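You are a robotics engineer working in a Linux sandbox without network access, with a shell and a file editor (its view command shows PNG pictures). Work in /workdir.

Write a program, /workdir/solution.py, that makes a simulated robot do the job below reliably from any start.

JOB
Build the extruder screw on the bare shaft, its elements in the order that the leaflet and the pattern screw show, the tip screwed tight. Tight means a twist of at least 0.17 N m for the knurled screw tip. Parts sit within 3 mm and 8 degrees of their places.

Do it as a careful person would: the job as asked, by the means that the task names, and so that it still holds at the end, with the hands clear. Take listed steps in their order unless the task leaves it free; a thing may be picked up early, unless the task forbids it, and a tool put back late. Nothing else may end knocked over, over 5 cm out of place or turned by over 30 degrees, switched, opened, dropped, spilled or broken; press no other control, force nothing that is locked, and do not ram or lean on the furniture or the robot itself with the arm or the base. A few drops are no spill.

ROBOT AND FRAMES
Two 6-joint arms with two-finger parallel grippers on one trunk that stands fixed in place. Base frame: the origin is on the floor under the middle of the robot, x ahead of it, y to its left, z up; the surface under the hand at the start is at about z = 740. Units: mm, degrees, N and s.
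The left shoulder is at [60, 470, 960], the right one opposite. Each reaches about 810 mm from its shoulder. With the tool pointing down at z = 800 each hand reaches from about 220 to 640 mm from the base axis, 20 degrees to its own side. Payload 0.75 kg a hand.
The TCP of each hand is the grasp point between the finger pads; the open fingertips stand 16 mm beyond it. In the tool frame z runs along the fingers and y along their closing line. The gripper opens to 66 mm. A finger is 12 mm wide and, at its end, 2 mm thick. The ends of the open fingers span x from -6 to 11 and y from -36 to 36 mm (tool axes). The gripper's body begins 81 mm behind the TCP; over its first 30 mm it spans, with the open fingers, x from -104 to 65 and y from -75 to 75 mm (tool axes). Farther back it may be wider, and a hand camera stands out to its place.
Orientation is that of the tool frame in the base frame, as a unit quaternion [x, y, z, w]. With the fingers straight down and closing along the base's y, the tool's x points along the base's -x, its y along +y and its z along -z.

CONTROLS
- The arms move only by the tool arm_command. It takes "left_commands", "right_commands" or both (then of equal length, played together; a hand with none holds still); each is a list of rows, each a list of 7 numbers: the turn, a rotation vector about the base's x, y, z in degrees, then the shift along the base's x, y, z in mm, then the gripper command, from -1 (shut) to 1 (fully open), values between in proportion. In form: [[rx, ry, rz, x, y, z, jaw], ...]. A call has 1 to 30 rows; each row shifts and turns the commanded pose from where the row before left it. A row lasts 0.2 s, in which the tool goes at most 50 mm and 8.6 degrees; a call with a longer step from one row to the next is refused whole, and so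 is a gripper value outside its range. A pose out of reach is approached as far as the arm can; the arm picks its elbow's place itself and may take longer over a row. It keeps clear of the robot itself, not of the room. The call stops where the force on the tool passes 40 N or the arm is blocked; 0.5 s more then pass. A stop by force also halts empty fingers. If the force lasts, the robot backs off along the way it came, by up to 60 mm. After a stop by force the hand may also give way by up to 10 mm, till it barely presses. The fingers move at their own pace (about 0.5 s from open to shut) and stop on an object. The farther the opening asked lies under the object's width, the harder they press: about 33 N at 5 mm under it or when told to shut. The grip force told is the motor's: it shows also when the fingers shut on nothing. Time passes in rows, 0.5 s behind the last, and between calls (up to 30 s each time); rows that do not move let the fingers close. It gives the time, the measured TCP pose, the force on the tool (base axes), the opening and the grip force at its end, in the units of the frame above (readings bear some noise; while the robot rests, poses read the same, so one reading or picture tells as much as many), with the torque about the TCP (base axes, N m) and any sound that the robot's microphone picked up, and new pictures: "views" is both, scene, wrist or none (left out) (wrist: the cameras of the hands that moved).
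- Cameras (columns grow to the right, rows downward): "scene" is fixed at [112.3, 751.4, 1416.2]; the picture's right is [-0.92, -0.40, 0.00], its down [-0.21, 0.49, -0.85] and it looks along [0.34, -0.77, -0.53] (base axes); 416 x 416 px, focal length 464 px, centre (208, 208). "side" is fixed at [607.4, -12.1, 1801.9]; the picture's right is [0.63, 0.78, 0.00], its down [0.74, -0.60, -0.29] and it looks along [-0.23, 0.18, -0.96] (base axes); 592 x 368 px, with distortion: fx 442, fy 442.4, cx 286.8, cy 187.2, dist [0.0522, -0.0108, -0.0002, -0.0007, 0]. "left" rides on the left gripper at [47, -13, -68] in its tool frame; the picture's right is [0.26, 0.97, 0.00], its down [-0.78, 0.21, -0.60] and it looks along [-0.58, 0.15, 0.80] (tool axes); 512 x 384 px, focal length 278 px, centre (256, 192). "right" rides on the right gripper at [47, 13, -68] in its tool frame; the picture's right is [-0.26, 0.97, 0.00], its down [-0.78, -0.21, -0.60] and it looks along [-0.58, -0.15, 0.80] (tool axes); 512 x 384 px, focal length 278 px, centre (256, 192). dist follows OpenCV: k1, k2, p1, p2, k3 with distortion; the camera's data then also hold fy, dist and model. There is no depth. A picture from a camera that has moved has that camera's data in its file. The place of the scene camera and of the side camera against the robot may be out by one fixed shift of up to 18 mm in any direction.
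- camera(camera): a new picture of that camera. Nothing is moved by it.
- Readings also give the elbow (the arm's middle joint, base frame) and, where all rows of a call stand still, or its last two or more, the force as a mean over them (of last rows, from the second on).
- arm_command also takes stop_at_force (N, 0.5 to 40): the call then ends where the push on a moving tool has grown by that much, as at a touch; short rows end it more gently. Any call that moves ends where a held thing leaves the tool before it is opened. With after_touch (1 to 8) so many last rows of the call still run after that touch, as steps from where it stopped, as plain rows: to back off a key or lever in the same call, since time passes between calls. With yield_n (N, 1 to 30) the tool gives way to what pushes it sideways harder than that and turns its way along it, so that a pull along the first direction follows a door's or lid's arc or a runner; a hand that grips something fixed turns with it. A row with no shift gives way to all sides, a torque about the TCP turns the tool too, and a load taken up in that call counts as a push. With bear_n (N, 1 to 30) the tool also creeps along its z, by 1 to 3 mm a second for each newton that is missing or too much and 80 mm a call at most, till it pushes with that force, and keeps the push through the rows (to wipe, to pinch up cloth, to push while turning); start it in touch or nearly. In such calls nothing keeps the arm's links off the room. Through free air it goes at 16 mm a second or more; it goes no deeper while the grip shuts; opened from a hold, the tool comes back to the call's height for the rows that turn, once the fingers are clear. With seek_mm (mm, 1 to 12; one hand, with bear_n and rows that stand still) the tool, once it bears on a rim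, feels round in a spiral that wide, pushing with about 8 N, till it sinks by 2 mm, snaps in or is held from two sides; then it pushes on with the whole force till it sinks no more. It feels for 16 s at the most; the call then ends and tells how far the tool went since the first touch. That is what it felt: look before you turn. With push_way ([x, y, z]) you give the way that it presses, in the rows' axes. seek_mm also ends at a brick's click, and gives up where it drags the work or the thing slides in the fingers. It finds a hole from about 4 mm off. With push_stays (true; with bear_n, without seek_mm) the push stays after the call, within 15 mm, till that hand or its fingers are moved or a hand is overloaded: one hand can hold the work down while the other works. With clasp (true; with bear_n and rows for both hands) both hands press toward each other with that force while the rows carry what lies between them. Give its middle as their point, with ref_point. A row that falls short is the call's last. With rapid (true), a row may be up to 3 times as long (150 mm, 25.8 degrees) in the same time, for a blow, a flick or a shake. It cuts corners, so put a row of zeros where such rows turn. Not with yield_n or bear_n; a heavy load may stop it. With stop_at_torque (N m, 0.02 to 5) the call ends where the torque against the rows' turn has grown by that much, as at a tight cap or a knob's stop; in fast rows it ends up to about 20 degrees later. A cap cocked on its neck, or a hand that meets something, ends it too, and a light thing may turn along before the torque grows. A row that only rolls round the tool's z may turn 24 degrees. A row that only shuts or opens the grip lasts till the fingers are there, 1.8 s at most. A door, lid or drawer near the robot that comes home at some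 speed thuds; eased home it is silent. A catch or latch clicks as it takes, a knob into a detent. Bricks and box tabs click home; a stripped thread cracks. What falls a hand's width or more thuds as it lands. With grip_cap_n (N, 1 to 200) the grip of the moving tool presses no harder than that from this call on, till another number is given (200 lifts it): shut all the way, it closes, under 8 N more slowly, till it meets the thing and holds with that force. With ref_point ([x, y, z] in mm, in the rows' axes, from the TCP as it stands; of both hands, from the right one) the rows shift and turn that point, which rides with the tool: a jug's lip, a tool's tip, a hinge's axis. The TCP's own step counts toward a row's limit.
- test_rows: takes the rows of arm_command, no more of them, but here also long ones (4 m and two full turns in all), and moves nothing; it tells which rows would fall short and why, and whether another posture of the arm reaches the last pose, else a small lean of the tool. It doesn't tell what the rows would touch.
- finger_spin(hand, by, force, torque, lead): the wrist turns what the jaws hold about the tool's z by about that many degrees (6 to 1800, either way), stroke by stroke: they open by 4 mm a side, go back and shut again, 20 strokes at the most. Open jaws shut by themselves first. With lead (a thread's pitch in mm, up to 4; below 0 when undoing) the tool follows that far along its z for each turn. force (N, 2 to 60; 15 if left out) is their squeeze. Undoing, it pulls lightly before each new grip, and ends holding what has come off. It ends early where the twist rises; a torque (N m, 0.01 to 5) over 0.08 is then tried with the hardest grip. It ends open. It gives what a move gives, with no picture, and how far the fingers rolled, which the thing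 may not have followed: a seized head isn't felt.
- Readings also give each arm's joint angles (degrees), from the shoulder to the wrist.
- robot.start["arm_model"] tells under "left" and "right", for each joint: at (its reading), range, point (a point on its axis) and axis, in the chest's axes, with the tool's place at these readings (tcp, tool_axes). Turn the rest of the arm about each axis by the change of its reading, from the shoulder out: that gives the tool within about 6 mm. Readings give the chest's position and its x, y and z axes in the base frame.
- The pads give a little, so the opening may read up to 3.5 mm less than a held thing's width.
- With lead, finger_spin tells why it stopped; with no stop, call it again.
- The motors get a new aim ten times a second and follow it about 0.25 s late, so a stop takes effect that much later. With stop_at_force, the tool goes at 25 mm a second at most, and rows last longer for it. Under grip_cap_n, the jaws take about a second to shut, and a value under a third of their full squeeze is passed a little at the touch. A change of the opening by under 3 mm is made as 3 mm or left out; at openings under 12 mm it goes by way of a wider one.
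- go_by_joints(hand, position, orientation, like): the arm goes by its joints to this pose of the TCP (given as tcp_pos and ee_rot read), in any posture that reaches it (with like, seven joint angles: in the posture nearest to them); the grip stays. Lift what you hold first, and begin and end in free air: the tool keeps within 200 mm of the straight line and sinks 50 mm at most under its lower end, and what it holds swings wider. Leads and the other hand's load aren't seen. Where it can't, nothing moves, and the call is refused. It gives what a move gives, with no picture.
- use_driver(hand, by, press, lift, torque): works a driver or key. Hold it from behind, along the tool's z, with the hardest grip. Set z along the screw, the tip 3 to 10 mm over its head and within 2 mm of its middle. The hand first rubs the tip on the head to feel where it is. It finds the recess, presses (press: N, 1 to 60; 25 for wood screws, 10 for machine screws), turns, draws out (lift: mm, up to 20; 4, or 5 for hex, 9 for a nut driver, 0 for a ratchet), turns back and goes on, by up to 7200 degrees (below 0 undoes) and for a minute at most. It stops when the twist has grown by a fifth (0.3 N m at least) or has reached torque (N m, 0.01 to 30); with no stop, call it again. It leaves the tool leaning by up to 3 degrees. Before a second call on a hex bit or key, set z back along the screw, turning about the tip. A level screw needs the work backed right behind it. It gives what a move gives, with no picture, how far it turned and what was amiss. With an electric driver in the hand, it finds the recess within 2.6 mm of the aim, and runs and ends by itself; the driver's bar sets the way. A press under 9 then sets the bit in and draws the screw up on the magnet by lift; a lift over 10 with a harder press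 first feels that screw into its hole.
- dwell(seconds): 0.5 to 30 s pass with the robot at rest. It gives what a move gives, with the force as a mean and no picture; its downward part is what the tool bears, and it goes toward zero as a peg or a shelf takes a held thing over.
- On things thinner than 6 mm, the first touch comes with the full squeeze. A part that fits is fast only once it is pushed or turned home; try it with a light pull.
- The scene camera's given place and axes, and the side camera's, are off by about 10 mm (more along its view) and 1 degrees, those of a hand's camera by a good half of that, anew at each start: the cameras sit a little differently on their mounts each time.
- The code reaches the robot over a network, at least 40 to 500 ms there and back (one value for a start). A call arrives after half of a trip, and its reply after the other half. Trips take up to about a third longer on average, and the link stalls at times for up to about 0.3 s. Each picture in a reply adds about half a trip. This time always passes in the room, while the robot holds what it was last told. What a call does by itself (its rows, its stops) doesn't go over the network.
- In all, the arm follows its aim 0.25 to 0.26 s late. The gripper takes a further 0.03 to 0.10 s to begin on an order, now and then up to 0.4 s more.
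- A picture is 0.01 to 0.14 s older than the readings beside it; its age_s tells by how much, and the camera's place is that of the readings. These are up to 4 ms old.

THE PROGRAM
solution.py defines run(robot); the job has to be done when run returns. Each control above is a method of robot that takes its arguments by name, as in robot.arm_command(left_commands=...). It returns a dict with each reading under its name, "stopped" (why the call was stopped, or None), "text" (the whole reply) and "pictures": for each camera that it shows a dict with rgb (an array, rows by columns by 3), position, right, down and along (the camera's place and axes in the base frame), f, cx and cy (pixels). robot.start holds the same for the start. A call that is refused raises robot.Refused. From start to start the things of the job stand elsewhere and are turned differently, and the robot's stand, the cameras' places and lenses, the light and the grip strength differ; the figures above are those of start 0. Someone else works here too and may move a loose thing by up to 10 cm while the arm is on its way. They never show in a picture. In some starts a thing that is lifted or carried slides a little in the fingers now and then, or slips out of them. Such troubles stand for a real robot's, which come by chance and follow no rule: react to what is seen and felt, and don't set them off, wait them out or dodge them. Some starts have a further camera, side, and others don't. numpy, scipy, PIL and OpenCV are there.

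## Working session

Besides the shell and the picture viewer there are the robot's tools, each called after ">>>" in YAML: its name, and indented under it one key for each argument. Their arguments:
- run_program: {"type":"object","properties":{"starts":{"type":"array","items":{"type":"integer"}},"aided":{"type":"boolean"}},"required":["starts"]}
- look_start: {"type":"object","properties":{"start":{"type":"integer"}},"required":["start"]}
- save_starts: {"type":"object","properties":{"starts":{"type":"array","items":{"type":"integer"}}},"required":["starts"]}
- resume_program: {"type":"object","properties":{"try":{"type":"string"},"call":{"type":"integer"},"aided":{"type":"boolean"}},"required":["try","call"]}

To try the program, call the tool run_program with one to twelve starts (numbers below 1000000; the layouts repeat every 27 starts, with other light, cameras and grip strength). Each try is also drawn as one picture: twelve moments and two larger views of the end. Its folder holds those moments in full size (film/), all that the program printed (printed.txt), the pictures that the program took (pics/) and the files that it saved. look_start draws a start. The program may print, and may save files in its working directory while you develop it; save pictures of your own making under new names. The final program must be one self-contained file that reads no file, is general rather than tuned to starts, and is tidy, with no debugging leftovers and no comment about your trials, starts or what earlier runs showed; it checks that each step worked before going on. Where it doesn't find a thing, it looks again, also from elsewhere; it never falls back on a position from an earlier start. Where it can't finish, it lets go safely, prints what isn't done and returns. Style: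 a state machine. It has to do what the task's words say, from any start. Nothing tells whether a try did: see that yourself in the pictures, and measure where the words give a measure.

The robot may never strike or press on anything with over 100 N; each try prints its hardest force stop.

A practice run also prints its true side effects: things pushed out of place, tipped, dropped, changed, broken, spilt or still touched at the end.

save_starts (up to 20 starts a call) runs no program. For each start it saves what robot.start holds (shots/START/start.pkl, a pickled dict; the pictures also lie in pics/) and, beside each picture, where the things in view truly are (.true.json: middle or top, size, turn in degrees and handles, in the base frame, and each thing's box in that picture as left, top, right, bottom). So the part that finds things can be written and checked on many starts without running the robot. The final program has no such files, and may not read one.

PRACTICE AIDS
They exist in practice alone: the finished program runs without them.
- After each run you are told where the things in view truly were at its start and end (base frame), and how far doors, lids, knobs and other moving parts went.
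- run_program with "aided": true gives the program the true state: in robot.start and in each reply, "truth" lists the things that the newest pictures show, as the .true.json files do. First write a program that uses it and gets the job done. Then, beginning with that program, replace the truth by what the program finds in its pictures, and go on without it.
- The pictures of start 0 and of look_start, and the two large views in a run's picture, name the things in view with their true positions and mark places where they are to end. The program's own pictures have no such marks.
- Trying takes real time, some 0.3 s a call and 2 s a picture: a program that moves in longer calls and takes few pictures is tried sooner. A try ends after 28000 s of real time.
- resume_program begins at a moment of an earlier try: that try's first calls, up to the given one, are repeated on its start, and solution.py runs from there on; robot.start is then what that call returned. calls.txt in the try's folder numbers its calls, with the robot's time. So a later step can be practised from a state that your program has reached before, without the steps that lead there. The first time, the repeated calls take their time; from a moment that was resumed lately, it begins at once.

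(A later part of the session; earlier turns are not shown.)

```bash
cd /workdir && cat src/a_geometry.py src/b_room.py src/c_arm.py
```

```text
"""Build the extruder screw on the bare shaft and screw its tip tight.

Both hand cameras survey the bench and calibrate the arms on what they see. Each part is then looked
at closely, picked up, measured in the fingers and threaded on the shaft; the tip is turned home in
strokes until the wrist feels the twist. Lengths are in mm, angles in degrees.
"""
import heapq

import cv2
import numpy as np
from scipy.spatial.transform import Rotation

ORDER = ("feed", "feed", "metering", "kneading", "kneading", "reverse", "feed", "metering", "mixer", "metering",
         "metering")
SEARCH_RADIUS = 480.0
TABLE = 740.0
COLLAR_TOP = TABLE + 24
SHAFT_TOP = TABLE + 226
STUD_TOP = TABLE + 236
UP = np.array([0.0, 0.0, 1.0])
RAD = np.pi / 180


class Trouble(Exception):
    """A step did not work; the state machine decides how to go on."""


class NoView(Trouble):
    """No hand camera can be brought to see a place."""


# ---------------------------------------------------------------- geometry

def norm(v):
    return np.linalg.norm(v, axis=-1)


def unit(v):
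    return v / np.maximum(norm(v), 1e-12)[..., None]


def wrap(angle, period=360):
    return (angle + period / 2) % period - period / 2


def turn(vector):
    return Rotation.from_rotvec(np.array(vector, float) * RAD).as_matrix()


def turn_of(matrix):
    return Rotation.from_matrix(matrix).as_rotvec() / RAD


def about(axis, angle):
    """Rotation matrices about a coordinate axis, for any array of angles."""
    angle = np.asarray(angle, float) * RAD
    i, j = (axis + 1) % 3, (axis + 2) % 3
    matrix = np.zeros(angle.shape + (3, 3))
    matrix[..., axis, axis] = 1
    matrix[..., i, i] = matrix[..., j, j] = np.cos(angle)
    matrix[..., j, i] = np.sin(angle)
    matrix[..., i, j] = -np.sin(angle)
    return matrix


def ry(angle):
    return about(1, angle)


def rz(angle):
    return about(2, angle)


def transposed(matrix):
    return np.swapaxes(matrix, -1, -2)


def apply(matrix, vector):
    return (matrix @ np.asarray(vector, float)[..., None])[..., 0]


def heading(vector):
    return np.arctan2(vector[..., 1], vector[..., 0]) / RAD


def straightened(axes, direction):
    """The axes, turned as little as may be to have their z along a direction."""
    normal = np.cross(axes[:, 2], unit(direction))
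    return turn(unit(normal) * np.arctan2(norm(normal), axes[:, 2] @ unit(direction)) / RAD) @ axes


def hand_attitude(azimuth, lean):
    """The fingers point down, leaning toward the azimuth; a positive lean lowers the camera's side."""
    return rz(azimuth) @ ry(180 - np.asarray(lean, float))


class Linkage:
    """Closed-form kinematics of one arm, with waist and rolls counted anticlockwise."""

    LOW = np.array([-120.0, -90, 28, -105, 14, -166])
    HIGH = np.array([120.0, 65, 165, 105, 119, 166])

    def __init__(self, model, chest):
        moving = [0, 1, 3, 4, 5, 6]
        points = np.array(model["point"])[moving] + chest
        way = np.sign(model["axis"][0][2])
        self.signs = np.array([way, 1, 1, way, 1, way])
        at = np.array(model["at"])[moving] * self.signs
        self.shoulder = points[1]
        self.upper = (rz(at[0]) @ ry(at[1])).T @ (points[2] - points[1]) * [1, 0, 1]
        self.fore = norm(points[4] - points[2])
        self.hand = norm(np.array(model["tcp"]) + chest - points[4])

    def links(self, q):
        """Elbow, wrist and the frames of waist, forearm, wrist and tool."""
        waist = rz(q[..., 0])
        fore = waist @ ry(q[..., 1] + q[..., 2])
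        roll = fore @ rz(q[..., 3])
        tool = roll @ ry(q[..., 4]) @ rz(q[..., 5])
        elbow = self.shoulder + waist @ ry(q[..., 1]) @ self.upper
        return elbow, elbow + self.fore * fore[..., 2], waist, fore, roll, tool

    def pose(self, q):
        _, wrist, _, _, _, tool = self.links(q)
        return tool, wrist + self.hand * tool[..., 2]

    def axes(self, q):
        """Direction of each joint's axis and a point on it."""
        elbow, wrist, waist, fore, roll, tool = self.links(q)
        return (np.array([UP, waist[:, 1], waist[:, 1], fore[:, 2], roll[:, 1], tool[:, 2]]),
                np.array([self.shoulder, self.shoulder, elbow, wrist, wrist, wrist]))

    def joints(self, tool, tcp):
        """Elbow-up joint angles; a pose out of reach gives a stretched elbow."""
        reach = tcp - self.hand * tool[..., 2] - self.shoulder
        far, upper = norm(reach), norm(self.upper)
        rise = np.arcsin(reach[..., 2] / far) / RAD

        def corner(near, opposite):
            return np.arccos(np.clip((near ** 2 + far ** 2 - opposite ** 2) / (2 * near * far), -1, 1)) / RAD

        waist = heading(reach)
        shoulder = np.arctan2(self.upper[2], self.upper[0]) / RAD - rise - corner(upper, self.fore)
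        pitch = 90 - rise + corner(self.fore, upper)
        rest = transposed(rz(waist) @ ry(pitch)) @ tool
        return np.stack([waist, shoulder, pitch - shoulder, heading(rest[..., 2]),
                         np.arccos(np.clip(rest[..., 2, 2], -1, 1)) / RAD,
                         np.arctan2(rest[..., 2, 1], -rest[..., 2, 0]) / RAD], -1)

    def slack(self, q):
        """Degrees left to the nearest working limit of a joint."""
        return np.minimum(q - self.LOW, self.HIGH - q).min(-1)


# ---------------------------------------------------------------- what stands in the way

SLAB_FRONT, SLAB_TOP = 170.0, 834.0


def hand_boxes(side, gap):
    """Centres and half sizes of boxes round a hand, in its tool frame; the fingertips come last."""
    camera = sorted([-2 * side, -31 * side])
    boxes = [(-28, 22, -78, 78, -102, -72), (22, 66, *camera, -104, -64), (-120, -30, -26, 26, -144, -96),
             (-36, 36, -36, 36, -190, -100)]
    for x0, x1, thick, z0, z1 in ((-33, 25, 28, -72, -32), (-24, 21, 22, -32, -15), (-14, 15, 14, -15, 2),
                                  (-7, 8, 6, 2, 16)):
        boxes += [(x0, x1, gap / 2, gap / 2 + thick, z0, z1), (x0, x1, -gap / 2 - thick, -gap / 2, z0, z1)]
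    spans = np.array(boxes, float).reshape(-1, 3, 2)
    return spans.mean(2), (spans[..., 1] - spans[..., 0]) / 2


def arm_balls(linkage, q):
    """Centres and radii of balls along the upper arm and the forearm."""
    elbow, wrist = linkage.links(q)[:2]
    upper = [linkage.shoulder + (elbow - linkage.shoulder) * t for t in (0.4, 0.7, 1.0)]
    fore = [elbow + (wrist - elbow) * t for t in np.linspace(0.16, 1, 7)]
    return np.stack(upper + fore, -2), np.array([50.0] * 3 + [40.0] * 6 + [45.0])


def column(xy, bottom, top, radius):
    heights = np.linspace(bottom, top, int((top - bottom) / 14) + 2)
    return [(xy[0], xy[1], z, radius) for z in heights]


class Room:
    """Balls and convex blocks that an arm has to keep clear of, besides the bench and the base slab.

    Farther than SEARCH_RADIUS from the middle nothing has been looked at, so the hand stays high there.
    """

    CORNERS = np.array([(x, y, z) for x in (-1, 1) for y in (-1, 1) for z in (-1, 1)], float)

    def __init__(self, balls=(), blocks=(), middle=None):
        self.balls = np.array(balls, float).reshape(-1, 4)
        self.blocks, self.middle = list(blocks), middle

    def to_blocks(self, points):
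        ahead, above = points[..., 0] - SLAB_FRONT, points[..., 2] - SLAB_TOP
        gaps = np.hypot(np.maximum(ahead, 0), np.maximum(above, 0)) + np.minimum(np.maximum(ahead, above), 0)
        for normals, offsets in self.blocks:
            gaps = np.minimum(gaps, (points @ normals.T - offsets).max(-1))
        if self.middle is not None:
            inside = SEARCH_RADIUS + 60 - norm(points[..., :2] - self.middle[:2])
            gaps = np.minimum(gaps, np.maximum(inside, points[..., 2] - TABLE - 165))
        return gaps

    def clearance(self, linkage, side, q, gap, load=None, working=False, floor=TABLE):
        """Least distance to anything for each posture; working fingertips may come down to the bench."""
        q = np.reshape(q, (-1, 6))
        if len(q) > 400:
            return np.concatenate([self.clearance(linkage, side, q[i:i + 400], gap, load, working, floor)
                                   for i in range(0, len(q), 400)])
        tool, tcp = linkage.pose(q)
        centres, halves = hand_boxes(side, gap)
        if load is not None and not working:
            centres, halves = np.vstack([centres, load]), np.vstack([halves, [15, 13, 15]])
        corners = centres[:, None] + halves[:, None] * self.CORNERS
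        rail = (corners[0, [0, 1, 4, 5]] + corners[0, [2, 3, 6, 7]]) / 2
        points = np.vstack([rail, corners.reshape(-1, 3)]) @ transposed(tool) + tcp[:, None]
        low = points[:, :-32] if working else points
        least = np.minimum(low[..., 2].min(1) - floor, self.to_blocks(points).min(1))
        joints, radii = arm_balls(linkage, q)
        least = np.minimum(least, (np.minimum(self.to_blocks(joints), joints[..., 2] - floor) - radii).min(1))
        if len(self.balls):
            apart = norm(joints[:, :, None] - self.balls[:, :3]) - radii[:, None] - self.balls[:, 3]
            least = np.minimum(least, apart.min((1, 2)))
            local = (self.balls[:, :3] - tcp[:, None]) @ tool
            i, j = np.nonzero(norm(local - [0, 0, -90]) < 190 + self.balls[:, 3])
            out = np.abs(local[i, j, None] - centres) - halves
            gaps = norm(np.maximum(out, 0)) + np.minimum(out.max(-1), 0)
            np.minimum.at(least, i, gaps.min(1) - self.balls[j, 3])
        return np.minimum(least, 60)


# ---------------------------------------------------------------- one arm

def nominal_mount(side):
    right, down, along = [0.256 * side, 0.9667, 0], [-0.776, 0.2055 * side, -0.5965], [-0.5766, 0.1527 * side, 0.8027]
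    return Rotation.from_matrix(np.array([right, down, along]).T).as_matrix(), np.array([47.2, -12.7 * side, -67.9])


class Arm:
    """Moves one soft arm. Postures are true joint angles: the readings plus the offsets found so far.

    The errors are the joints' offsets, the shoulder's shift, and the camera's turn and shift on its mount.
    """

    STICK = np.array([0.13, 0.7, 0.4, 0.15, 0.2, 0.15])
    SPEED = np.array([4.0, 4, 4.5, 7, 6, 8])

    def __init__(self, robot, name):
        self.robot, self.name = robot, name
        self.side = 1 if name == "left" else -1
        self.nominal, self.linkage = (Linkage(robot.start["arm_model"][name], np.array(robot.start["chest position"]))
                                      for _ in range(2))
        self.errors = np.zeros(15)
        self.mount = nominal_mount(self.side)
        self.droop = np.array([0, 1.0, 0.45, 0, 0, 0])
        self.way = np.zeros(6)
        self.jaw = 1.0
        self.load = None
        self.take_readings(robot.start)
        self.command = self.read_pose

    def take_readings(self, reply):
        name = self.name
        self.reply = reply
        self.read_pose = (Rotation.from_quat(reply[name + "_ee_rot"]).as_matrix(),
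                          np.array(reply[name + "_tcp_pos"], float))
        self.read = self.nominal.joints(*self.read_pose)
        self.gap = reply[name + "_finger_gap"]
        self.twist = reply[name + "_torque"][2]

    def true_of(self, read):
        return read + self.errors[:6]

    def read_of(self, q):
        return q - self.errors[:6]

    def correct(self, step):
        self.errors = self.errors + step
        self.linkage.shoulder = self.nominal.shoulder + self.errors[6:9]

    @property
    def q(self):
        return self.true_of(self.read)

    @property
    def pose(self):
        return self.linkage.pose(self.q)

    @property
    def tcp(self):
        return self.pose[1]

    @property
    def lens(self):
        """The camera's axes and place in the tool frame."""
        return turn(self.errors[-6:-3]) @ self.mount[0], self.mount[1] + self.errors[-3:]

    def camera(self, q):
        (tool, tcp), (axes, eye) = self.linkage.pose(q), self.lens
        return tool @ axes, tcp + tool @ eye

    def clearance(self, room, q, gap=None, working=False):
        return room.clearance(self.linkage, self.side, q, self.gap if gap is None else gap, self.load, working)

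    def leeway(self, room, q, gap, working=False):
        """The clearance, or nil for postures that the robot would take for touching its own base."""
        if not len(q):
            return np.zeros(0)
        own = Room().clearance(self.nominal, self.side, self.read_of(q), gap, floor=0)
        return self.clearance(room, q, gap, working) * (own > 6)

    def send(self, rows, **options):
        """Play rows and keep track of the commanded pose."""
        for first in range(0, len(rows), 30):
            part = [[float(v) for v in row] + [self.jaw] for row in rows[first:first + 30]]
            reply = self.robot.arm_command(**{self.name + "_commands": part}, views="none", **options)
            self.take_readings(reply)
            if reply["stopped"] or "short by" in reply["text"]:
                self.command = self.read_pose
                raise Trouble(f"{self.name} arm: {reply['stopped'] or 'a pose is out of reach'}")
            for row in part:
                self.command = turn(row[:3]) @ self.command[0], self.command[1] + row[3:6]

    def follow(self, path, start=None, learn=True):
        """Go through postures, aiming beyond each by the joints' droop and friction."""
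        reads = self.read_of(np.vstack([self.q if start is None else start, path]))
        tool, tcp = self.command
        rows = []
        for before, after in zip(reads, reads[1:]):
            self.way = np.where(np.abs(after - before) > 0.02, np.sign(after - before), self.way)
            next_tool, next_tcp = self.nominal.pose(after - self.droop + self.way * self.STICK)
            step = np.r_[turn_of(next_tool @ tool.T), next_tcp - tcp]
            count = int(max(norm(step[:3]) / 8.5, norm(step[3:]) / 49)) + 1
            rows += [step / count] * count
            tool, tcp = next_tool, next_tcp
        self.send(rows)
        if learn:
            droop = self.read - self.nominal.joints(*self.command) + self.way * self.STICK
            self.droop = np.clip(droop, [-1, -1.5, -1.5, -1.5, -1.5, -1.5], [1, 3.5, 2.5, 1.5, 1.5, 1.5])

    def sweep(self, goals):
        """Go from posture to posture along straight lines of the joints, easing in and out."""
        path, q = [], self.q
        for goal in goals:
            count = int(1.3 * np.abs((goal - q) / self.SPEED).max()) + 2
            share = np.linspace(0, 1, count + 1)[1:, None]
            path += list(q + (goal - q) * (share + 3 * share ** 2 - 2 * share ** 3) / 2)
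            q = goal
        self.follow(path)

    def line(self, tool, tcp, step=20.0):
        """Postures along the straight way of the tool to a pose."""
        now, here = self.pose
        spin = turn_of(tool @ now.T)
        count = int(max(norm(tcp - here) / step, norm(spin) / 5)) + 1
        share = np.linspace(0, 1, count + 1)[1:, None]
        return self.linkage.joints(turn(spin * share) @ now, here + (tcp - here) * share)

    def glide(self, tool, tcp, step=20.0, learn=True):
        self.follow(self.line(tool, tcp, step), learn=learn)

    def settle(self, tool, tcp, within, tries=4, step=20.0):
        """Glide to a pose and correct until the readings are close to it."""
        for _ in range(tries):
            self.glide(tool, tcp, step)
            if norm(self.tcp - tcp) < within:
                break

    def travel(self, room, goal):
        self.sweep(find_way(self, room, self.q, goal))

    def set_jaws(self, gap, **options):
        self.jaw = float(np.clip(gap / 33 - 1, -1, 1))
        self.send([np.zeros(6)], **options)

    def synchronise(self):
        """Give the robot an absolute pose, so that the commanded one is known."""
        tool, tcp = self.nominal.pose(self.read - self.droop)
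        reply = self.robot.go_by_joints(hand=self.name, position=tcp.tolist(),
                                        orientation=Rotation.from_matrix(tool).as_quat().tolist(),
                                        like=self.reply[self.name + "_joint angles"])
        self.command = tool, tcp
        self.take_readings(reply)


def find_way(arm, room, start, goal, margin=24.0):
    """Postures that lead to the goal clear of the room, from a lazily checked road map."""
    linkage = arm.linkage
    ends = np.array([start, goal])
    end_tcps, end_gaps = linkage.pose(ends)[1], arm.clearance(room, ends)

    def free(a, b):
        q = np.linspace(a, b, int(np.abs((b - a) / [1, 1, 1, 3, 2, 4]).max()) + 2)
        away = norm(linkage.pose(q)[1][:, None] - end_tcps)
        needed = np.minimum((end_gaps - 3 + 0.15 * away).min(1), margin)
        return (arm.clearance(room, q) >= needed).all()

    if free(start, goal):
        return [goal]
    chance = np.random.default_rng(0)
    for count in (60, 200, 500):
        share = np.clip(chance.uniform(-0.4, 1.4, (count, 1)) + chance.normal(0, 0.15, (count, 6)), 0, 1)
        nodes = start + (goal - start) * share
        nodes += chance.uniform(0, 1, (count, 1)) * chance.normal([0, -22, 0, 0, 8, 0], [9, 12, 16, 12, 18, 25], (count, 6))
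        nodes = nodes[linkage.slack(nodes) > 0]
        nodes = np.vstack([ends, nodes[arm.clearance(room, nodes) > margin]])
        costs = norm((nodes[:, None] - nodes) / Arm.SPEED) + 3
        queue, parent = [(costs[0, 1], 0.0, 0, 0)], {}
        while queue:
            _, spent, node, before = heapq.heappop(queue)
            if node in parent or (node and not free(nodes[before], nodes[node])):
                continue
            parent[node] = before
            if node == 1:
                way = [1]
                while parent[way[-1]]:
                    way.append(parent[way[-1]])
                return list(nodes[way[::-1]])
            for other in {1, *np.argsort(costs[node])[:30].tolist()} - parent.keys():
                cost = spent + costs[node, other]
                heapq.heappush(queue, (cost + costs[other, 1], cost, other, node))
    raise Trouble(f"{arm.name} arm: no clear way")
```

```bash
cd /workdir && cat src/d_view.py src/e_fingers.py src/f_shapes.py src/dev.py
```

```text
# ---------------------------------------------------------------- pictures

class View:
    """One picture with its edge maps and the camera pose that is believed for it."""

    WAYS = 12

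    def __init__(self, picture, arm=None):
        self.arm = arm
        self.read, self.gap = (arm.read.copy(), arm.gap) if arm else (None, None)
        self.picture, self.rgb = picture, picture["rgb"]
        self.height, self.width = self.rgb.shape[:2]
        self.focal = picture["f"]
        self.centre = np.array([picture["cx"], picture["cy"]]) - 0.5
        self.axes, self.eye = np.eye(3), np.zeros(3)
        self.shade = cv2.GaussianBlur(np.log(self.rgb.astype(np.float32) + 18), (0, 0), 0.7)
        self.slope_x = cv2.Scharr(self.shade, -1, 1, 0) / 32
        self.slope_y = cv2.Scharr(self.shade, -1, 0, 1) / 32
        self.open = np.zeros((self.height, self.width), np.float32)
        self.open[2:-2, 2:-2] = 1
        self.maps = None

    def locate(self):
        """Take the camera's pose from the arm's present calibration."""
        self.axes, self.eye = self.arm.camera(self.arm.true_of(self.read))
        return self

    def project(self, points):
        local = (points - self.eye) @ self.axes
        return local[..., :2] / np.maximum(local[..., 2:], 1.0) * self.focal + self.centre

    def ray(self, pixels):
        flat = (np.asarray(pixels, float) - self.centre) / self.focal
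        return np.concatenate([flat, np.ones_like(flat[..., :1])], -1) @ self.axes.T

    def on_level(self, pixels, z):
        ray = self.ray(pixels)
        return self.eye + ray * (z - self.eye[2]) / np.minimum(ray[..., 2:], -1e-3)

    def scale(self, point):
        """Pixels per millimetre at a point."""
        return self.focal / np.maximum((point - self.eye) @ self.axes[:, 2], 1.0)

    @staticmethod
    def sample(image, pixels):
        if not pixels.size:
            return np.zeros(pixels.shape[:-1] + image.shape[2:])
        grid = np.clip(pixels, -9, 9999).astype(np.float32).reshape(-1, 1, 2)
        parts = [cv2.remap(image, grid[i:i + 30000], None, cv2.INTER_LINEAR) for i in range(0, len(grid), 30000)]
        return np.concatenate(parts).reshape(pixels.shape[:-1] + image.shape[2:])

    def shows(self, points):
        return self.sample(self.open, self.project(points)) > 0.99

    def edge_maps(self):
        """For each direction, how much more of an edge each pixel is than its surroundings."""
        if self.maps is None:
            total = (self.slope_x ** 2 + self.slope_y ** 2).mean(-1) + 1e-9
            self.maps = []
            for angle in np.arange(self.WAYS, dtype=np.float32) * np.float32(np.pi / self.WAYS):
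                power = ((self.slope_x * np.cos(angle) + self.slope_y * np.sin(angle)) ** 2).mean(-1)
                edge = np.sqrt(power) / (np.sqrt(power) + 0.025) * (power / total) ** 2
                self.maps.append((edge - cv2.blur(edge, (9, 9))) * self.open)
        return self.maps

    def search(self, pixels, normals, reach):
        """The best shift of an outline within a reach in pixels, and its score."""
        maps = self.edge_maps()
        ways = np.rint(heading(normals) / 180 * self.WAYS).astype(int) % self.WAYS
        score = np.zeros((2 * reach + 1, 2 * reach + 1), np.float32)
        for (u, v), way in zip((np.rint(pixels).astype(int) - reach).tolist(), ways.tolist()):
            u0, v0 = max(u, 0), max(v, 0)
            u1, v1 = min(u + 2 * reach + 1, self.width), min(v + 2 * reach + 1, self.height)
            if u1 > u0 and v1 > v0:
                score[v0 - v:v1 - v, u0 - u:u1 - u] += maps[way][v0:v1, u0:u1]
        v, u = np.unravel_index(score.argmax(), score.shape)
        return np.array([u, v], float) - reach, score[v, u] / max(len(pixels), 1)

    def match(self, pixels, normals, reach):
        """For each outline point: the offset to the best edge along its normal, and that edge's weight."""
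        steps = np.arange(-reach - 0.5, reach + 0.51, 0.5)
        grid = pixels[:, None] + normals[:, None] * steps[:, None]
        slope_x, slope_y = self.sample(self.slope_x, grid), self.sample(self.slope_y, grid)
        nx, ny = normals[:, None, :1], normals[:, None, 1:]
        across = np.sqrt(((slope_x * nx + slope_y * ny) ** 2).mean(-1))
        along = ((slope_x * ny - slope_y * nx) ** 2).mean(-1)[:, 1:-1]
        mid = across[:, 1:-1]
        peak = (mid >= across[:, :-2]) & (mid > across[:, 2:]) & (self.sample(self.open, grid)[:, 1:-1] > 0.99)
        weight = mid / (mid + 0.025) * (mid ** 2 / (mid ** 2 + along + 1e-9)) ** 3 * peak
        best = (weight * np.exp(-(steps[1:-1] / reach) ** 2)).argmax(1)
        row = np.arange(len(best))
        low, top, high = across[row, best], across[row, best + 1], across[row, best + 2]
        offset = steps[best + 1] + 0.25 * np.clip((low - high) / np.minimum(low - 2 * top + high, -1e-9), -2, 2)
        return offset, weight[row, best]

    def motion(self, points, normals, pivot):
        """Pixels that outline points move along their normals per degree about a pivot and per millimetre."""
        local = (points - self.eye) @ self.axes
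        depth = np.maximum(local[:, 2:], 1.0)
        shift = np.c_[normals, -(normals * local[:, :2]).sum(1, keepdims=True) / depth] * self.focal / depth @ self.axes.T
        return np.c_[np.cross(points - pivot, shift) * RAD, shift]

    def line_outline(self, starts, ends, spacing):
        """Points along straight edges, and their normals in the picture."""
        points, normals = [], []
        for start, end in zip(starts, ends):
            count = int(norm(end - start) / spacing) + 2
            points.append(start + (end - start) * np.linspace(0.1, 0.9, count)[:, None])
            normals.append(np.tile(unit((np.cross(end - start, start - self.eye) @ self.axes)[:2]), (count, 1)))
        return np.vstack(points), np.vstack(normals)


# ---------------------------------------------------------------- the fingers in the picture

# Corners of a finger's outline as the hand camera sees it: tool frame, with y counted from the pad.
FINGER_EDGES = np.array([[(8.22, 2.03, 15.6), (16.2, 19.03, -23.49)],
                         [(6.02, 0.06, 16.08), (-0.38, -0.04, 15.85)],
                         [(-2.09, 0.1, 14.41), (-17.52, 4.4, -28.46)]])
FINGER_OUTLINE = np.array([(-24.5, 6.3, -47.8), (-1.6, -0.1, 15.9), (7.9, 0, 16.3), (8.0, 1.6, 16.4),
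                           (18.5, 23.8, -34.4), (23, 90, -34.4)])


def finger_edges(gap):
    return np.concatenate([(FINGER_EDGES + [0, gap / 2, 0]) * [1, side, 1] for side in (1, -1)])


def find_mount(views):
    """Where the camera sits in the tool frame, from the fingers' outline against changing backgrounds."""
    view = View(dict(views[0].picture, rgb=np.percentile([v.rgb for v in views], 85, axis=0).astype(np.uint8)))
    grey = cv2.GaussianBlur(view.rgb.mean(2).astype(np.float32), (0, 0), 0.6)
    limit = (np.percentile(grey, 15) + np.percentile(grey, 70)) / 2
    _, regions = cv2.connectedComponents((grey > limit).astype(np.uint8))
    outside = (regions == np.bincount(regions[regions > 0]).argmax()).astype(np.uint8)
    distance = cv2.distanceTransform(outside, cv2.DIST_L2, 5) - cv2.distanceTransform(1 - outside, cv2.DIST_L2, 5)
    distance = cv2.GaussianBlur(distance, (0, 0), 1.0)
    view.slope_x, view.slope_y = (cv2.Scharr(grey, -1, *way)[..., None] / 32 / limit for way in ((1, 0), (0, 1)))
    edges = finger_edges(np.mean([v.gap for v in views]))
    axes, eye = nominal_mount(views[0].arm.side)
    change, spread = np.zeros(6), np.array([0.6] * 3 + [6.0] * 3)
    for step in range(16):
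        view.axes, view.eye = turn(change[:3]) @ axes, eye + change[3:]
        points, normals = view.line_outline(edges[:, 0], edges[:, 1], 0.8)
        pixels = view.project(points)
        if step < 10:
            ahead, behind = view.sample(distance, pixels + normals), view.sample(distance, pixels - normals)
            offset, weight = -(ahead + behind) / 2 * np.sign(ahead - behind), view.sample(view.open, pixels)
            weight = weight / (1 + (offset * step / 30) ** 2)
        else:
            offset, weight = view.match(pixels, normals, 2)
            weight = weight / (1 + (offset / 0.6) ** 2)
        motion = -view.motion(points, normals, view.eye)
        change += np.linalg.solve(motion.T * weight @ motion + np.diag(spread ** -2.0),
                                  motion.T @ (weight * offset) - change / spread ** 2)
    return (view.axes, view.eye), (weight > 0.4).mean()


def hide_fingers(view):
    """Mark what the fingers cover in a view."""
    axes, eye = view.arm.mount
    cover = np.zeros((view.height, view.width), np.uint8)
    for side in (1, -1):
        local = ((FINGER_OUTLINE + [0, view.gap / 2, 0]) * [1, side, 1] - eye) @ axes
        pixels = local[:, :2] / local[:, 2:] * view.focal + view.centre
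        pixels = np.vstack([pixels, [(pixels[-1, 0], 3000), (pixels[0, 0], 3000)]])
        cv2.fillPoly(cover, [np.rint(pixels).astype(np.int32)], 1)
    cover = cv2.dilate(cover, np.ones((5, 5), np.uint8))
    view.open[2:-2, 2:-2] = 1 - cover[2:-2, 2:-2]
    view.maps = None


# ---------------------------------------------------------------- shapes, and fitting them to edges

class Wire:
    """Straight edges; each is seen only from the side that its normal points to."""

    def __init__(self, edges, spacing):
        points, tangents, faces = [], [], []
        for start, end, face in np.array(edges, float):
            count = int(norm(end - start) / spacing) + 1
            points.append(start + (end - start) * (np.arange(count)[:, None] + 0.5) / count)
            tangents.append(np.tile(unit(end - start), (count, 1)))
            faces.append(np.tile(face, (count, 1)))
        self.points, self.tangents, self.faces = np.vstack(points), np.vstack(tangents), np.vstack(faces)

    def edges(self, eye):
        rays = unit(self.points - eye)
        seen = (self.faces * rays).sum(1) < -0.12
        return self.points[seen], unit(np.cross(self.tangents, rays))[seen]


def frame_edges(corners, face=UP):
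    return [(a, b, face) for a, b in zip(corners, np.roll(corners, -1, 0))]


class Solid:
    """A stack of slices (bottom, top, radius by angle and height, rims) along z, with a bore or none."""

    def __init__(self, slices, bore=None, around=72, rise=1.5):
        self.bottom, self.top = slices[0][0], slices[-1][1]
        degrees, levels = np.arange(360) * RAD, np.arange(self.bottom + 0.125, self.top, 0.25)
        self.radii = np.zeros((len(levels), 360))
        self.hole = bore(degrees, 0) - 0.6 if bore else np.full(360, -1.0)
        self.skins, rims = [], []
        angles = np.arange(around)[None] * 360 / around * RAD
        for bottom, top, radius, ends in slices:
            within = (levels >= bottom) & (levels < top)
            self.radii[within] = radius(degrees[None], levels[within, None])
            count = int(np.clip((top - bottom) / rise, 2, 40))
            z = bottom + (np.arange(count)[:, None] + 0.5) * (top - bottom) / count
            round_way = self.ring(radius, angles + 0.01, z) - self.ring(radius, angles - 0.01, z)
            up_way = self.ring(radius, angles, z + 0.02) - self.ring(radius, angles, z - 0.02)
            self.skins.append((self.ring(radius, angles, z), unit(np.cross(round_way, up_way))))
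            rims += [self.rim(radius, z) for z, drawn in zip((bottom, top), ends) if drawn]
        if bore:
            rims += [self.rim(bore, z) for z in (self.bottom, self.top)]
        self.rims, self.tangents = (np.vstack(part) for part in zip(*rims))

    @staticmethod
    def ring(radius, angle, z):
        r = radius(angle, z) + 0 * (angle + z)
        return np.stack([r * np.cos(angle), r * np.sin(angle), z + 0 * r], -1)

    def rim(self, radius, z):
        fine = self.ring(radius, np.arange(721) * 0.5 * RAD, z)
        run = np.r_[0, np.cumsum(norm(np.diff(fine, axis=0)))]
        count = int(np.clip(run[-1] / 0.9, 12, 80))
        at = np.searchsorted(run, (np.arange(count) + 0.5) * run[-1] / count).clip(1, len(fine) - 2)
        return fine[at], unit(fine[at + 1] - fine[at - 1])

    def contains(self, points):
        level = np.floor((points[..., 2] - self.bottom) * 4).astype(int)
        angle = np.rint(heading(points)).astype(int) % 360
        r = np.hypot(points[..., 0], points[..., 1])
        outer = self.radii[level.clip(0, len(self.radii) - 1), angle]
        return (level >= 0) & (level < len(self.radii)) & (r < outer - 0.25) & (r > self.hole[angle] + 0.25)

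    def edges(self, eye):
        """Rims and silhouettes seen from a point, with their normals across the line of sight."""
        points, normals = [self.rims], [unit(np.cross(self.tangents, self.rims - eye))]
        for skin, faces in self.skins:
            facing = (faces * unit(skin - eye)).sum(-1)
            for axis in (0, 1):
                other = np.roll(facing, -1, axis)
                turns = facing * other < 0
                turns[-1] &= axis == 1
                share = (facing[turns] / (facing[turns] - other[turns]))[:, None]
                points.append(skin[turns] * (1 - share) + np.roll(skin, -1, axis)[turns] * share)
                normals.append(unit(faces[turns] * (1 - share) + np.roll(faces, -1, axis)[turns] * share))
        points, normals = np.vstack(points), np.vstack(normals)
        sight = points[:, None] + unit(eye - points)[:, None] * np.geomspace(0.6, 36, 22)[:, None]
        seen = ~self.contains(sight).any(1)
        return points[seen], normals[seen]


def lobes(angle, outer=12.95, root=8.1):
    """The two-lobed, self-wiping cross-section of the screw."""
    flank = 2 * np.arccos((outer + root) / (2 * outer))
    along = np.clip(np.pi / 4 + flank / 2 - np.abs(wrap(angle, np.pi)), 0, flank)
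    return np.sqrt((outer + root) ** 2 - (outer * np.sin(along)) ** 2) - outer * np.cos(along)


def flatted(radius, half_width):
    return lambda angle, z: np.minimum(radius, half_width / np.maximum(np.abs(np.sin(angle)), 1e-6))


def profile(*points):
    """A round slice through points (height, radius)."""
    return lambda angle, z: np.interp(z, *zip(*points))


def flighted(height, hand):
    return Solid([(-height / 2, height / 2, lambda angle, z: lobes(angle - hand * np.pi * (z / height + 0.5)), (1, 1))],
                 BORE, rise=height / 14)


def teeth(angle, z):
    return np.interp(np.abs(wrap(angle / RAD, 45)), [6.5, 13], [12.7, 8.8])


BORE = flatted(6.5, 5.2)
HEIGHTS = {"feed": 24, "metering": 16, "kneading": 20, "reverse": 12, "mixer": 14, "tip": 29}
SHAPES = {
    "feed": flighted(24, 1),
    "metering": flighted(16, 1),
    "reverse": flighted(12, -1),
    "kneading": Solid([(4 * i - 10, 4 * i - 6, lambda angle, z, i=i: lobes(angle - i * np.pi / 4, 12.7, 8.0), (1, 1))
                       for i in range(5)], BORE),
    "mixer": Solid([(-7, -2, teeth, (1, 1)), (-2, 2, profile((0, 8.8)), (0, 0)), (2, 7, teeth, (1, 1))],
                   BORE, around=144, rise=2.5),
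    "tip": Solid([(-14.5, -14.4, profile((0, 2.9)), (1, 0)), (-14.5, -1.1, profile((-14.5, 11.7), (-13.9, 12.3)), (1, 1)),
                  (-1.1, 14.4, profile((-1.1, 12.3), (4.5, 10.4), (10.5, 6.6), (14.4, 1.5)), (0, 0))], rise=1.0),
}
PLATE_CORNERS = np.array([(-35, -40, 0), (35, -40, 0), (35, 40, 0), (-35, 40, 0)], float)
PLATE = Wire(frame_edges(PLATE_CORNERS)
             + [(a - 10 * UP, b - 10 * UP, unit(a + b)) for a, b, _ in frame_edges(PLATE_CORNERS)]
             + frame_edges(PLATE_CORNERS * [0.2, 0.65, 1] - [26, 0, 0]), 2.5)
SHEET_LEAN = 62


def on_sheet(*points):
    """Points of the leaflet, given as (to the right, upward along the sheet) from the middle of its foot."""
    return np.array([(up * np.cos(SHEET_LEAN * RAD), -right, up * np.sin(SHEET_LEAN * RAD)) for right, up in points])


SHEET_FACE = ry(-SHEET_LEAN)[:, 2]
SHEET_CORNERS = on_sheet((-210, 0), (210, 0), (210, 299), (-210, 299))
SHEET_PANEL = on_sheet((113, 9), (193, 9), (193, 80), (113, 80))
SHEET = Wire(frame_edges(SHEET_CORNERS, SHEET_FACE) + 3 * frame_edges(SHEET_PANEL, SHEET_FACE)
             + [(*on_sheet((right, 6), (right, 271)), SHEET_FACE) for right in (-101, 0, 101)]
             + [(*on_sheet((-202, up), (202, up)), SHEET_FACE) for up in (96, 185)], 7)


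def bare_shaft(stack_top):
    """The part of the shaft that stands out of the stack, about the top of its stud."""
    def section(angle, z):
        return np.minimum(flatted(5.45, 4.0)(angle + np.pi / 2, z), np.interp(z, [-16, -13], [5.45, 2.6]))

    low = stack_top + 2 - STUD_TOP
    slices = [(max(low, -13), -1, profile((0, 3.0)), (0, 1)), (-1, 0, profile((-1, 3.0), (0, 2.0)), (0, 1))]
    if low < -18:
        slices = [(max(low, -70), -16, section, (0, 1)), (-16, -13, section, (0, 0))] + slices
    return Solid(slices, rise=1.3)


class Fit:
    """A shape's pose in a view, with what the edges tell about it: rows @ (turn, shift) = values."""

    def __init__(self, view, shape, axes, place):
        self.view, self.shape, self.axes, self.place = view, shape, axes, np.array(place, float)
        self.score, self.seen = 0.0, 0.0
        self.rows, self.values = np.zeros((6, 6)), np.zeros(6)

    def outline(self):
        """The shape's edge points that the view could show, their pixels and their normals."""
        view = self.view
        points, normals = self.shape.edges((view.eye - self.place) @ self.axes)
        points = points @ self.axes.T + self.place
        shown = view.shows(points)
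        self.seen = shown.mean()
        points, normals = points[shown], normals[shown] @ self.axes.T @ view.axes
        return points, view.project(points), unit(normals[:, :2])

    def search(self, reach, level=True):
        """Shift the shape by up to so many millimetres, on its level or across the view."""
        view = self.view
        points, pixels, normals = self.outline()
        if len(points) >= 12:
            scale = view.scale(self.place)
            shift, self.score = view.search(pixels, normals, int(min(reach * scale, 45)) + 1)
            aim = view.project(self.place) + shift
            self.place = view.on_level(aim, self.place[2]) if level else view.eye + view.ray(aim) * view.focal / scale
        return self

    def refine(self, spread, reaches=(3, 2.5, 2, 1.5, 1.5), frame=np.eye(3)):
        """Move the shape onto the edges; spread is how freely it may turn and shift in the frame's axes."""
        view, axes, place = self.view, self.axes, self.place
        basis = np.kron(np.eye(2), frame) * spread
        change = np.zeros(6)
        for reach in reaches:
            points, pixels, normals = self.outline()
            if len(points) < 12:
                self.score = 0.0
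                return self
            offset, weight = view.match(pixels, normals, reach)
            self.score = (weight * np.exp(-(offset / 1.2) ** 2)).mean()
            weight = weight / (1 + (offset / (0.4 * reach)) ** 2) * min(1, 120 / len(points))
            motion = view.motion(points, normals, self.place)
            information, pull = motion.T * weight @ motion, motion.T @ (weight * offset)
            step = np.linalg.solve(basis.T @ information @ basis + np.eye(6), basis.T @ pull - change)
            change += step
            self.axes, self.place = turn((basis @ change)[:3]) @ axes, place + (basis @ change)[3:]
        self.rows = np.linalg.cholesky(information + 1e-7 * np.eye(6)).T
        self.values = np.linalg.solve(self.rows.T, pull - information @ basis @ step)
        return self


import pickle, time
np.set_printoptions(precision=2, suppress=True, linewidth=200)
_OUT = []
def note(*a):
    if not _OUT: _OUT.append(open("out.txt", "w"))
    _OUT[0].write(" ".join(str(x) for x in a) + "\n"); _OUT[0].flush()
class Recorder:
    def __init__(s, robot): s.r = robot; s.start = robot.start; s.Refused = robot.Refused; s.log = []; s.truth = robot.start.get('truth'); s.n = 0
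    def __getattr__(s, name):
        f = getattr(s.r, name)
        def call(**k):
            s.n += 1
            r = f(**k); s.log.append((name, k, r))
            if r.get('truth'): s.truth = r['truth']
            return r
        return call
    def save(s): pickle.dump((s.start, s.log), open('log.pkl', 'wb'))
```

```bash
cd /workdir && cat src/g_atlas.py src/h_station.py src/i_parts.py; cat build.sh
```

```text
# ---------------------------------------------------------------- calibration on what is seen

class Thing:
    """Something that rests on the bench; calibration may shift it and turn it about the vertical."""

    def __init__(self, kind, axes, place):
        self.kind, self.axes, self.place = kind, axes, np.array(place, float)


class Atlas:
    """Fits the arms' joint errors, the cameras' mounts and the things' places to all sightings at once."""

    ERROR_SPREAD = np.array([1.2, 0.6, 0.6, 4, 2, 4, 6, 4, 2, 0.2, 0.2, 0.1, 0.5, 0.5, 0.4])
    SHAKE = np.array([0.05, 0.05, 0.05, 0.1, 0.1, 0.1, 0, 0, 0, 0.05, 0.05, 0.05, 0.3, 0.3, 0.3])

    def __init__(self, arms):
        self.arms = arms
        self.views = []

    def add(self, view, thing, fit, rise=0.0):
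        """Keep the fit of a shape, which stands so much above the thing's place, in the camera's own axes."""
        back = view.axes.T
        place = back @ (fit.place - view.eye)
        rows = fit.rows @ np.kron(np.eye(2), view.axes)
        along, far = unit(place), norm(place)
        doubt = np.kron(np.diag([0.7 ** 2, (0.25 * far / view.focal) ** 2]), np.eye(3))
        doubt[3:, 3:] += np.outer(along, along) * (0.012 * far) ** 2
        whiten = np.linalg.inv(np.linalg.cholesky(np.eye(6) + rows @ doubt @ rows.T))
        if not self.views or self.views[-1][1] is not view.read:
            self.views.append((view.arm, view.read, []))
        self.views[-1][2].append((thing, rise, back @ fit.axes, place, whiten @ rows, whiten @ fit.values))

    def sightings(self, thing):
        return sum(sighting[0] is thing for view in self.views for sighting in view[2])

    def equations(self, arm, read, sightings):
        """Per sighting: its rows for the thing's pose, for the arm's joints and mount, and what it misses by."""
        q = arm.true_of(read)
        tool = arm.linkage.pose(q)[0]
        axes, eye = arm.camera(q)
        spins, pivots = arm.linkage.axes(q)
        spins = np.vstack([spins, np.zeros((3, 3)), tool.T, np.zeros((3, 3))])
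        pivots = np.vstack([pivots, [eye] * 9])
        slides = np.vstack([np.zeros((6, 3)), np.eye(3), np.zeros((3, 3)), tool.T])
        found = []
        for thing, rise, seen_axes, seen_place, rows, values in sightings:
            place = thing.place + rise * UP
            miss = values - rows @ np.r_[turn_of(axes.T @ thing.axes @ seen_axes.T), (place - eye) @ axes - seen_place]
            rows = rows @ np.kron(np.eye(2), axes.T)
            motion = np.c_[spins, np.cross(spins, place - pivots) * RAD + slides].T
            found.append((rows, -rows @ motion, miss))
        return [np.array(part) for part in zip(*found)]

    def seen_lately(self, thing, count):
        """The thing's pose as the last views put it; that cancels what errors the arm has left just there."""
        information, pull = np.diag(np.array([1.0, 1.0, 1.0, 0.8]) ** -2), np.zeros(4)
        for arm, read, sightings in self.views[-count:]:
            sightings = [s for s in sightings if s[0] is thing]
            if sightings:
                rows, effects, misses = self.equations(arm, read, sightings)
                rows, shakes = rows.reshape(-1, 6)[:, 2:], np.vstack(effects) * self.SHAKE / 2
                weighted = np.linalg.solve(np.eye(len(rows)) + shakes @ shakes.T, rows).T
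                information += weighted @ rows
                pull += weighted @ misses.ravel()
        change = np.linalg.solve(information, pull)
        return rz(change[0]) @ thing.axes, thing.place + change[1:]

    def solve(self, rounds=2, tolerance=3.0):
        things = list({id(s[0]): s[0] for view in self.views for s in view[2]}.values())
        columns = {arm: slice(15 * i, 15 * i + 15) for i, arm in enumerate(self.arms)}
        columns.update({thing: slice(30 + 3 * i, 33 + 3 * i) for i, thing in enumerate(things)})
        size = 30 + 3 * len(things)
        stiffness = np.r_[np.tile(self.ERROR_SPREAD, 2), [20.0, 100, 100] * len(things)] ** -2
        for _ in range(rounds):
            information = np.diag(stiffness)
            pull = -stiffness * np.r_[self.arms[0].errors, self.arms[1].errors, np.zeros(3 * len(things))]
            for arm, read, sightings in self.views:
                rows, effects, misses = self.equations(arm, read, sightings)
                blocks = np.zeros((len(rows), 6, size))
                blocks[..., columns[arm]] = effects
                for block, own, sighting in zip(blocks, rows, sightings):
                    block[:, columns[sighting[0]]] = own[:, 2:5]
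                shakes = effects * self.SHAKE
                alone = np.linalg.solve(np.eye(6) + shakes @ transposed(shakes), misses[..., None])[..., 0]
                misfit = np.sqrt((alone * misses).sum(1))
                trust = np.repeat((1 + (misfit / tolerance) ** 2) ** -0.5, 6)[:, None]
                blocks, shakes = blocks.reshape(-1, size) * trust, np.vstack(shakes) * trust
                weighted = np.linalg.solve(np.eye(len(shakes)) + shakes @ shakes.T, blocks).T
                information += weighted @ blocks
                pull += weighted @ (misses.ravel() * trust[:, 0])
            step = np.linalg.solve(information, pull)
            for arm in self.arms:
                arm.correct(step[columns[arm]])
            for thing in things:
                yaw, x, y = step[columns[thing]]
                thing.axes, thing.place = rz(yaw) @ thing.axes, thing.place + [x, y, 0]


# ---------------------------------------------------------------- finding the fixtures and the leaflet

def bench_white(view):
    """The colour of the bare bench in a view."""
    pixels = view.rgb[view.open > 0][::7].astype(float)
    grey = pixels.mean(1)
    return np.median(pixels[(grey >= np.percentile(grey, 60)) & (grey <= np.percentile(grey, 90))], axis=0) + 1


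def blue_patches(view):
    """Pixels of each blue patch that is about as large as a fixture's plate."""
    colour = cv2.GaussianBlur(view.rgb.astype(np.float32), (0, 0), 1.0) / bench_white(view)
    red, blue = colour[..., 0], colour[..., 2]
    mask = ((blue - red) > 0.2 * blue + 0.045) & (view.open > 0)
    count, regions = cv2.connectedComponents(cv2.dilate(mask.astype(np.uint8), np.ones((5, 5), np.uint8)))
    patches = []
    for region in range(1, count):
        pixels = np.argwhere((regions == region) & mask)[:, ::-1]
        if len(pixels) > 120:
            flat = view.on_level(pixels, TABLE + 8)[:, :2].astype(np.float32)
            centre, sides, _ = cv2.minAreaRect(flat)
            if 45 < min(sides) and 65 < max(sides) < 170 and norm(centre - view.eye[:2]) < 800:
                patches.append(np.r_[centre, TABLE + 10])
    return patches


def fit_plate(view, centre):
    fits = sorted((Fit(view, PLATE, rz(yaw), centre).search(18) for yaw in range(-180, 180, 6)), key=lambda f: -f.score)
    return max((fit.refine([2.5, 2.5, 5, 8, 8, 10]) for fit in fits[:6]), key=lambda f: f.score)


def fit_leaflet(view, centre, yaw):
    """Take a blue patch for the leaflet's view from above, and fit the sheet round it."""
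    panel = SHEET_PANEL.mean(0)
    middle = view.on_level(view.project(centre), TABLE + panel[2])
    fits = sorted((Fit(view, SHEET, rz(yaw + more), middle - rz(yaw + more) @ panel).search(25)
                   for more in np.arange(-21, 21.1, 1.5)), key=lambda f: -f.score)
    return max((fit.refine([0.7, 0.7, 3, 8, 8, 3]) for fit in fits[:3]), key=lambda f: f.score)


def hide_hull(image, view, points):
    """Clear what a convex body covers in a view."""
    ahead = (points - view.eye) @ view.axes[:, 2] > 15
    if ahead.sum() > 2:
        pixels = np.clip(view.project(points[ahead]), -4000, 4000).astype(np.int32)
        cv2.fillConvexPoly(image, cv2.convexHull(pixels), 0)


def post_points(xy, bottom, top, radius):
    rim = apply(rz(np.arange(0, 360, 30)), [radius, 0, 0])
    return np.concatenate([rim + [xy[0], xy[1], z] for z in np.linspace(bottom, top, 8)])


# ---------------------------------------------------------------- finding the loose parts

CELL = 2.0
BENCH_GRID = np.stack(np.meshgrid(np.arange(150, 850, CELL), np.arange(-800, 800, CELL), [TABLE + 10], indexing="ij"), -1)[:, :, 0]


def disc_mean(image, outer, inner=0.0):
    reach = int(outer / CELL)
    radius = np.hypot(*np.mgrid[-reach:reach + 1, -reach:reach + 1]) * CELL
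    kernel = ((radius <= outer) & (radius >= inner)).astype(np.float32)
    return cv2.filter2D(image.astype(np.float32), -1, kernel / kernel.sum(), borderType=cv2.BORDER_CONSTANT)


def well_seen(view, points, mask):
    """Which points a view shows from near enough and steeply enough."""
    away = points - view.eye
    return (view.sample(mask, view.project(points)) > 0.99) & (norm(away) < 640) & (-away[..., 2] > 0.5 * norm(away))


def bench_maps(view, mask):
    """Maps of the bench from one view: where it is seen, where it is plain, and where a small thing stands."""
    pixels = view.project(BENCH_GRID)
    valid = well_seen(view, BENCH_GRID, mask)
    products = np.stack([(a * b).mean(-1) for a, b in ((view.slope_x, view.slope_x), (view.slope_y, view.slope_y),
                                                       (view.slope_x, view.slope_y))], -1)
    power = products[..., :1] + products[..., 1:2]
    products /= power + 16 * max(np.median(power[view.open > 0]), 1.6e-5)
    products = view.sample(cv2.GaussianBlur(products, (0, 0), 1.5), pixels) * valid[..., None]
    tint = view.sample(view.shade, pixels) - np.log(bench_white(view) + 18)
    plain = valid & (products[..., :2].sum(-1) < 0.35) & (tint.mean(-1) > -0.55) & (np.ptp(tint, axis=-1) < 0.12)

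    def crossed(mean):
        return mean[..., 0] + mean[..., 1] - np.hypot(mean[..., 0] - mean[..., 1], 2 * mean[..., 2])

    around = np.maximum(disc_mean(valid, 34, 24), 0.01)
    spot = crossed(disc_mean(products, 16)) - crossed(disc_mean(products, 34, 24)) / around
    calm = np.clip(disc_mean(plain, 34, 24) / around / 0.3, 0, 1)
    return (disc_mean(valid, 16) > 0.85) & (around > 0.35), plain, spot * calm


def find_spots(maps):
    """Places where the views agree on a small thing, the clearest first."""
    seen = sum(valid.astype(np.float32) for valid, _ in maps)
    spot = cv2.GaussianBlur(sum(valid * spot for valid, spot in maps) / np.maximum(seen, 1), (0, 0), 1.5)
    peaks = (spot == cv2.dilate(spot, np.ones((15, 15), np.uint8))) & (spot > 0.14)
    return sorted(zip(BENCH_GRID[peaks], spot[peaks]), key=lambda found: -found[1])


def lies(axes):
    return abs(axes[2, 2]) < 0.5


def yaw_of(axes):
    """Which way a standing part's bore is long, or which way a lying part's axis points."""
    return heading(axes[:, 2 if lies(axes) else 0])


def resting_place(kind, axes, place):
    return np.r_[place[:2], TABLE + (12.3 if lies(axes) else HEIGHTS[kind] / 2)]


def resting_axes(kind, lying):
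    period = {"tip": 1, "mixer": 45}.get(kind, 180)
    if not lying:
        return [rz(yaw) for yaw in range(0, period, 9)]
    return [rz(yaw) @ ry(90) @ rz(roll) for yaw in range(0, 360 if kind == "tip" else 180, 12)
            for roll in range(0, period, period // 6 + 8)]


def fit_part(view, kind, attitudes, place, reach):
    """The best fit of a part that rests on the bench near a place, in about one of these attitudes."""
    fits = sorted((Fit(view, SHAPES[kind], axes, resting_place(kind, axes, place)).search(reach)
                   for axes in attitudes), key=lambda fit: -fit.score)
    return max((fit.refine([8 if lies(fit.axes) else 0.5, 0.5, 5, 2, 2, 1.5], frame=rz(yaw_of(fit.axes)))
                for fit in fits[:4]), key=lambda fit: fit.score * (fit.seen > 0.6))


def kinds_of_colour(colour):
    """Brass and copper stand out from the grey kinds; the colour is relative to the bench's."""
    red, green, blue = np.asarray(colour) + 0.01
    if red < 1.6 * blue:
        return "feed", "metering", "mixer", "tip"
    return ("reverse",) if red > 1.62 * green else ("kneading",)


def likeness(fit, kind):
    """How well a fitted shape's edges and the colour inside them go with a kind."""
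    view = fit.view
    inside = np.vstack([skin.reshape(-1, 3) for skin, _ in fit.shape.skins])[::7] * 0.7 @ fit.axes.T + fit.place
    colour = np.median(view.sample(view.rgb, view.project(inside)), axis=0) / bench_white(view)
    return fit.score * (fit.seen > 0.6) - 0.15 * (kind not in kinds_of_colour(colour))


def identify(view, place):
    """Likeness and fit of each kind and posture near a place; elements are tried on their sides last."""
    found = {}
    for cases in ([(kind, False) for kind in SHAPES] + [("tip", True)], [(kind, True) for kind in set(ORDER)]):
        for kind, lying in cases:
            fit = fit_part(view, kind, resting_axes(kind, lying), place, 22)
            found[kind, lying] = likeness(fit, kind), fit
        if max(value for value, _ in found.values()) > 0.55:
            break
    return found


def bore_scores(view, axes, place):
    """The mixer's teeth repeat every 45 degrees: how well its bore's edges go with each of the four turns."""
    scores = []
    for yaw in (0, 45, 90, 135):
        points, pixels, normals = Fit(view, SHAPES["mixer"], axes @ rz(yaw), place).outline()
        near = norm(((points - place) @ axes)[:, :2]) < 7.2
        offset, weight = view.match(pixels[near], normals[near], 1.5)
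        scores.append((weight * np.exp(-offset ** 2)).sum() / max(near.sum(), 1))
    return np.array(scores)
#!/bin/bash
# ./build.sh tmp/x.py : dev build ; ./build.sh : final build (note() lines are dropped)
cd /workdir; if [ -n "$1" ]; then cat src/[a-z]_*.py src/dev.py $1 > solution.py; else cat src/[a-z]_*.py | grep -v '^ *note(' > solution.py; fi; python -m py_compile solution.py
```

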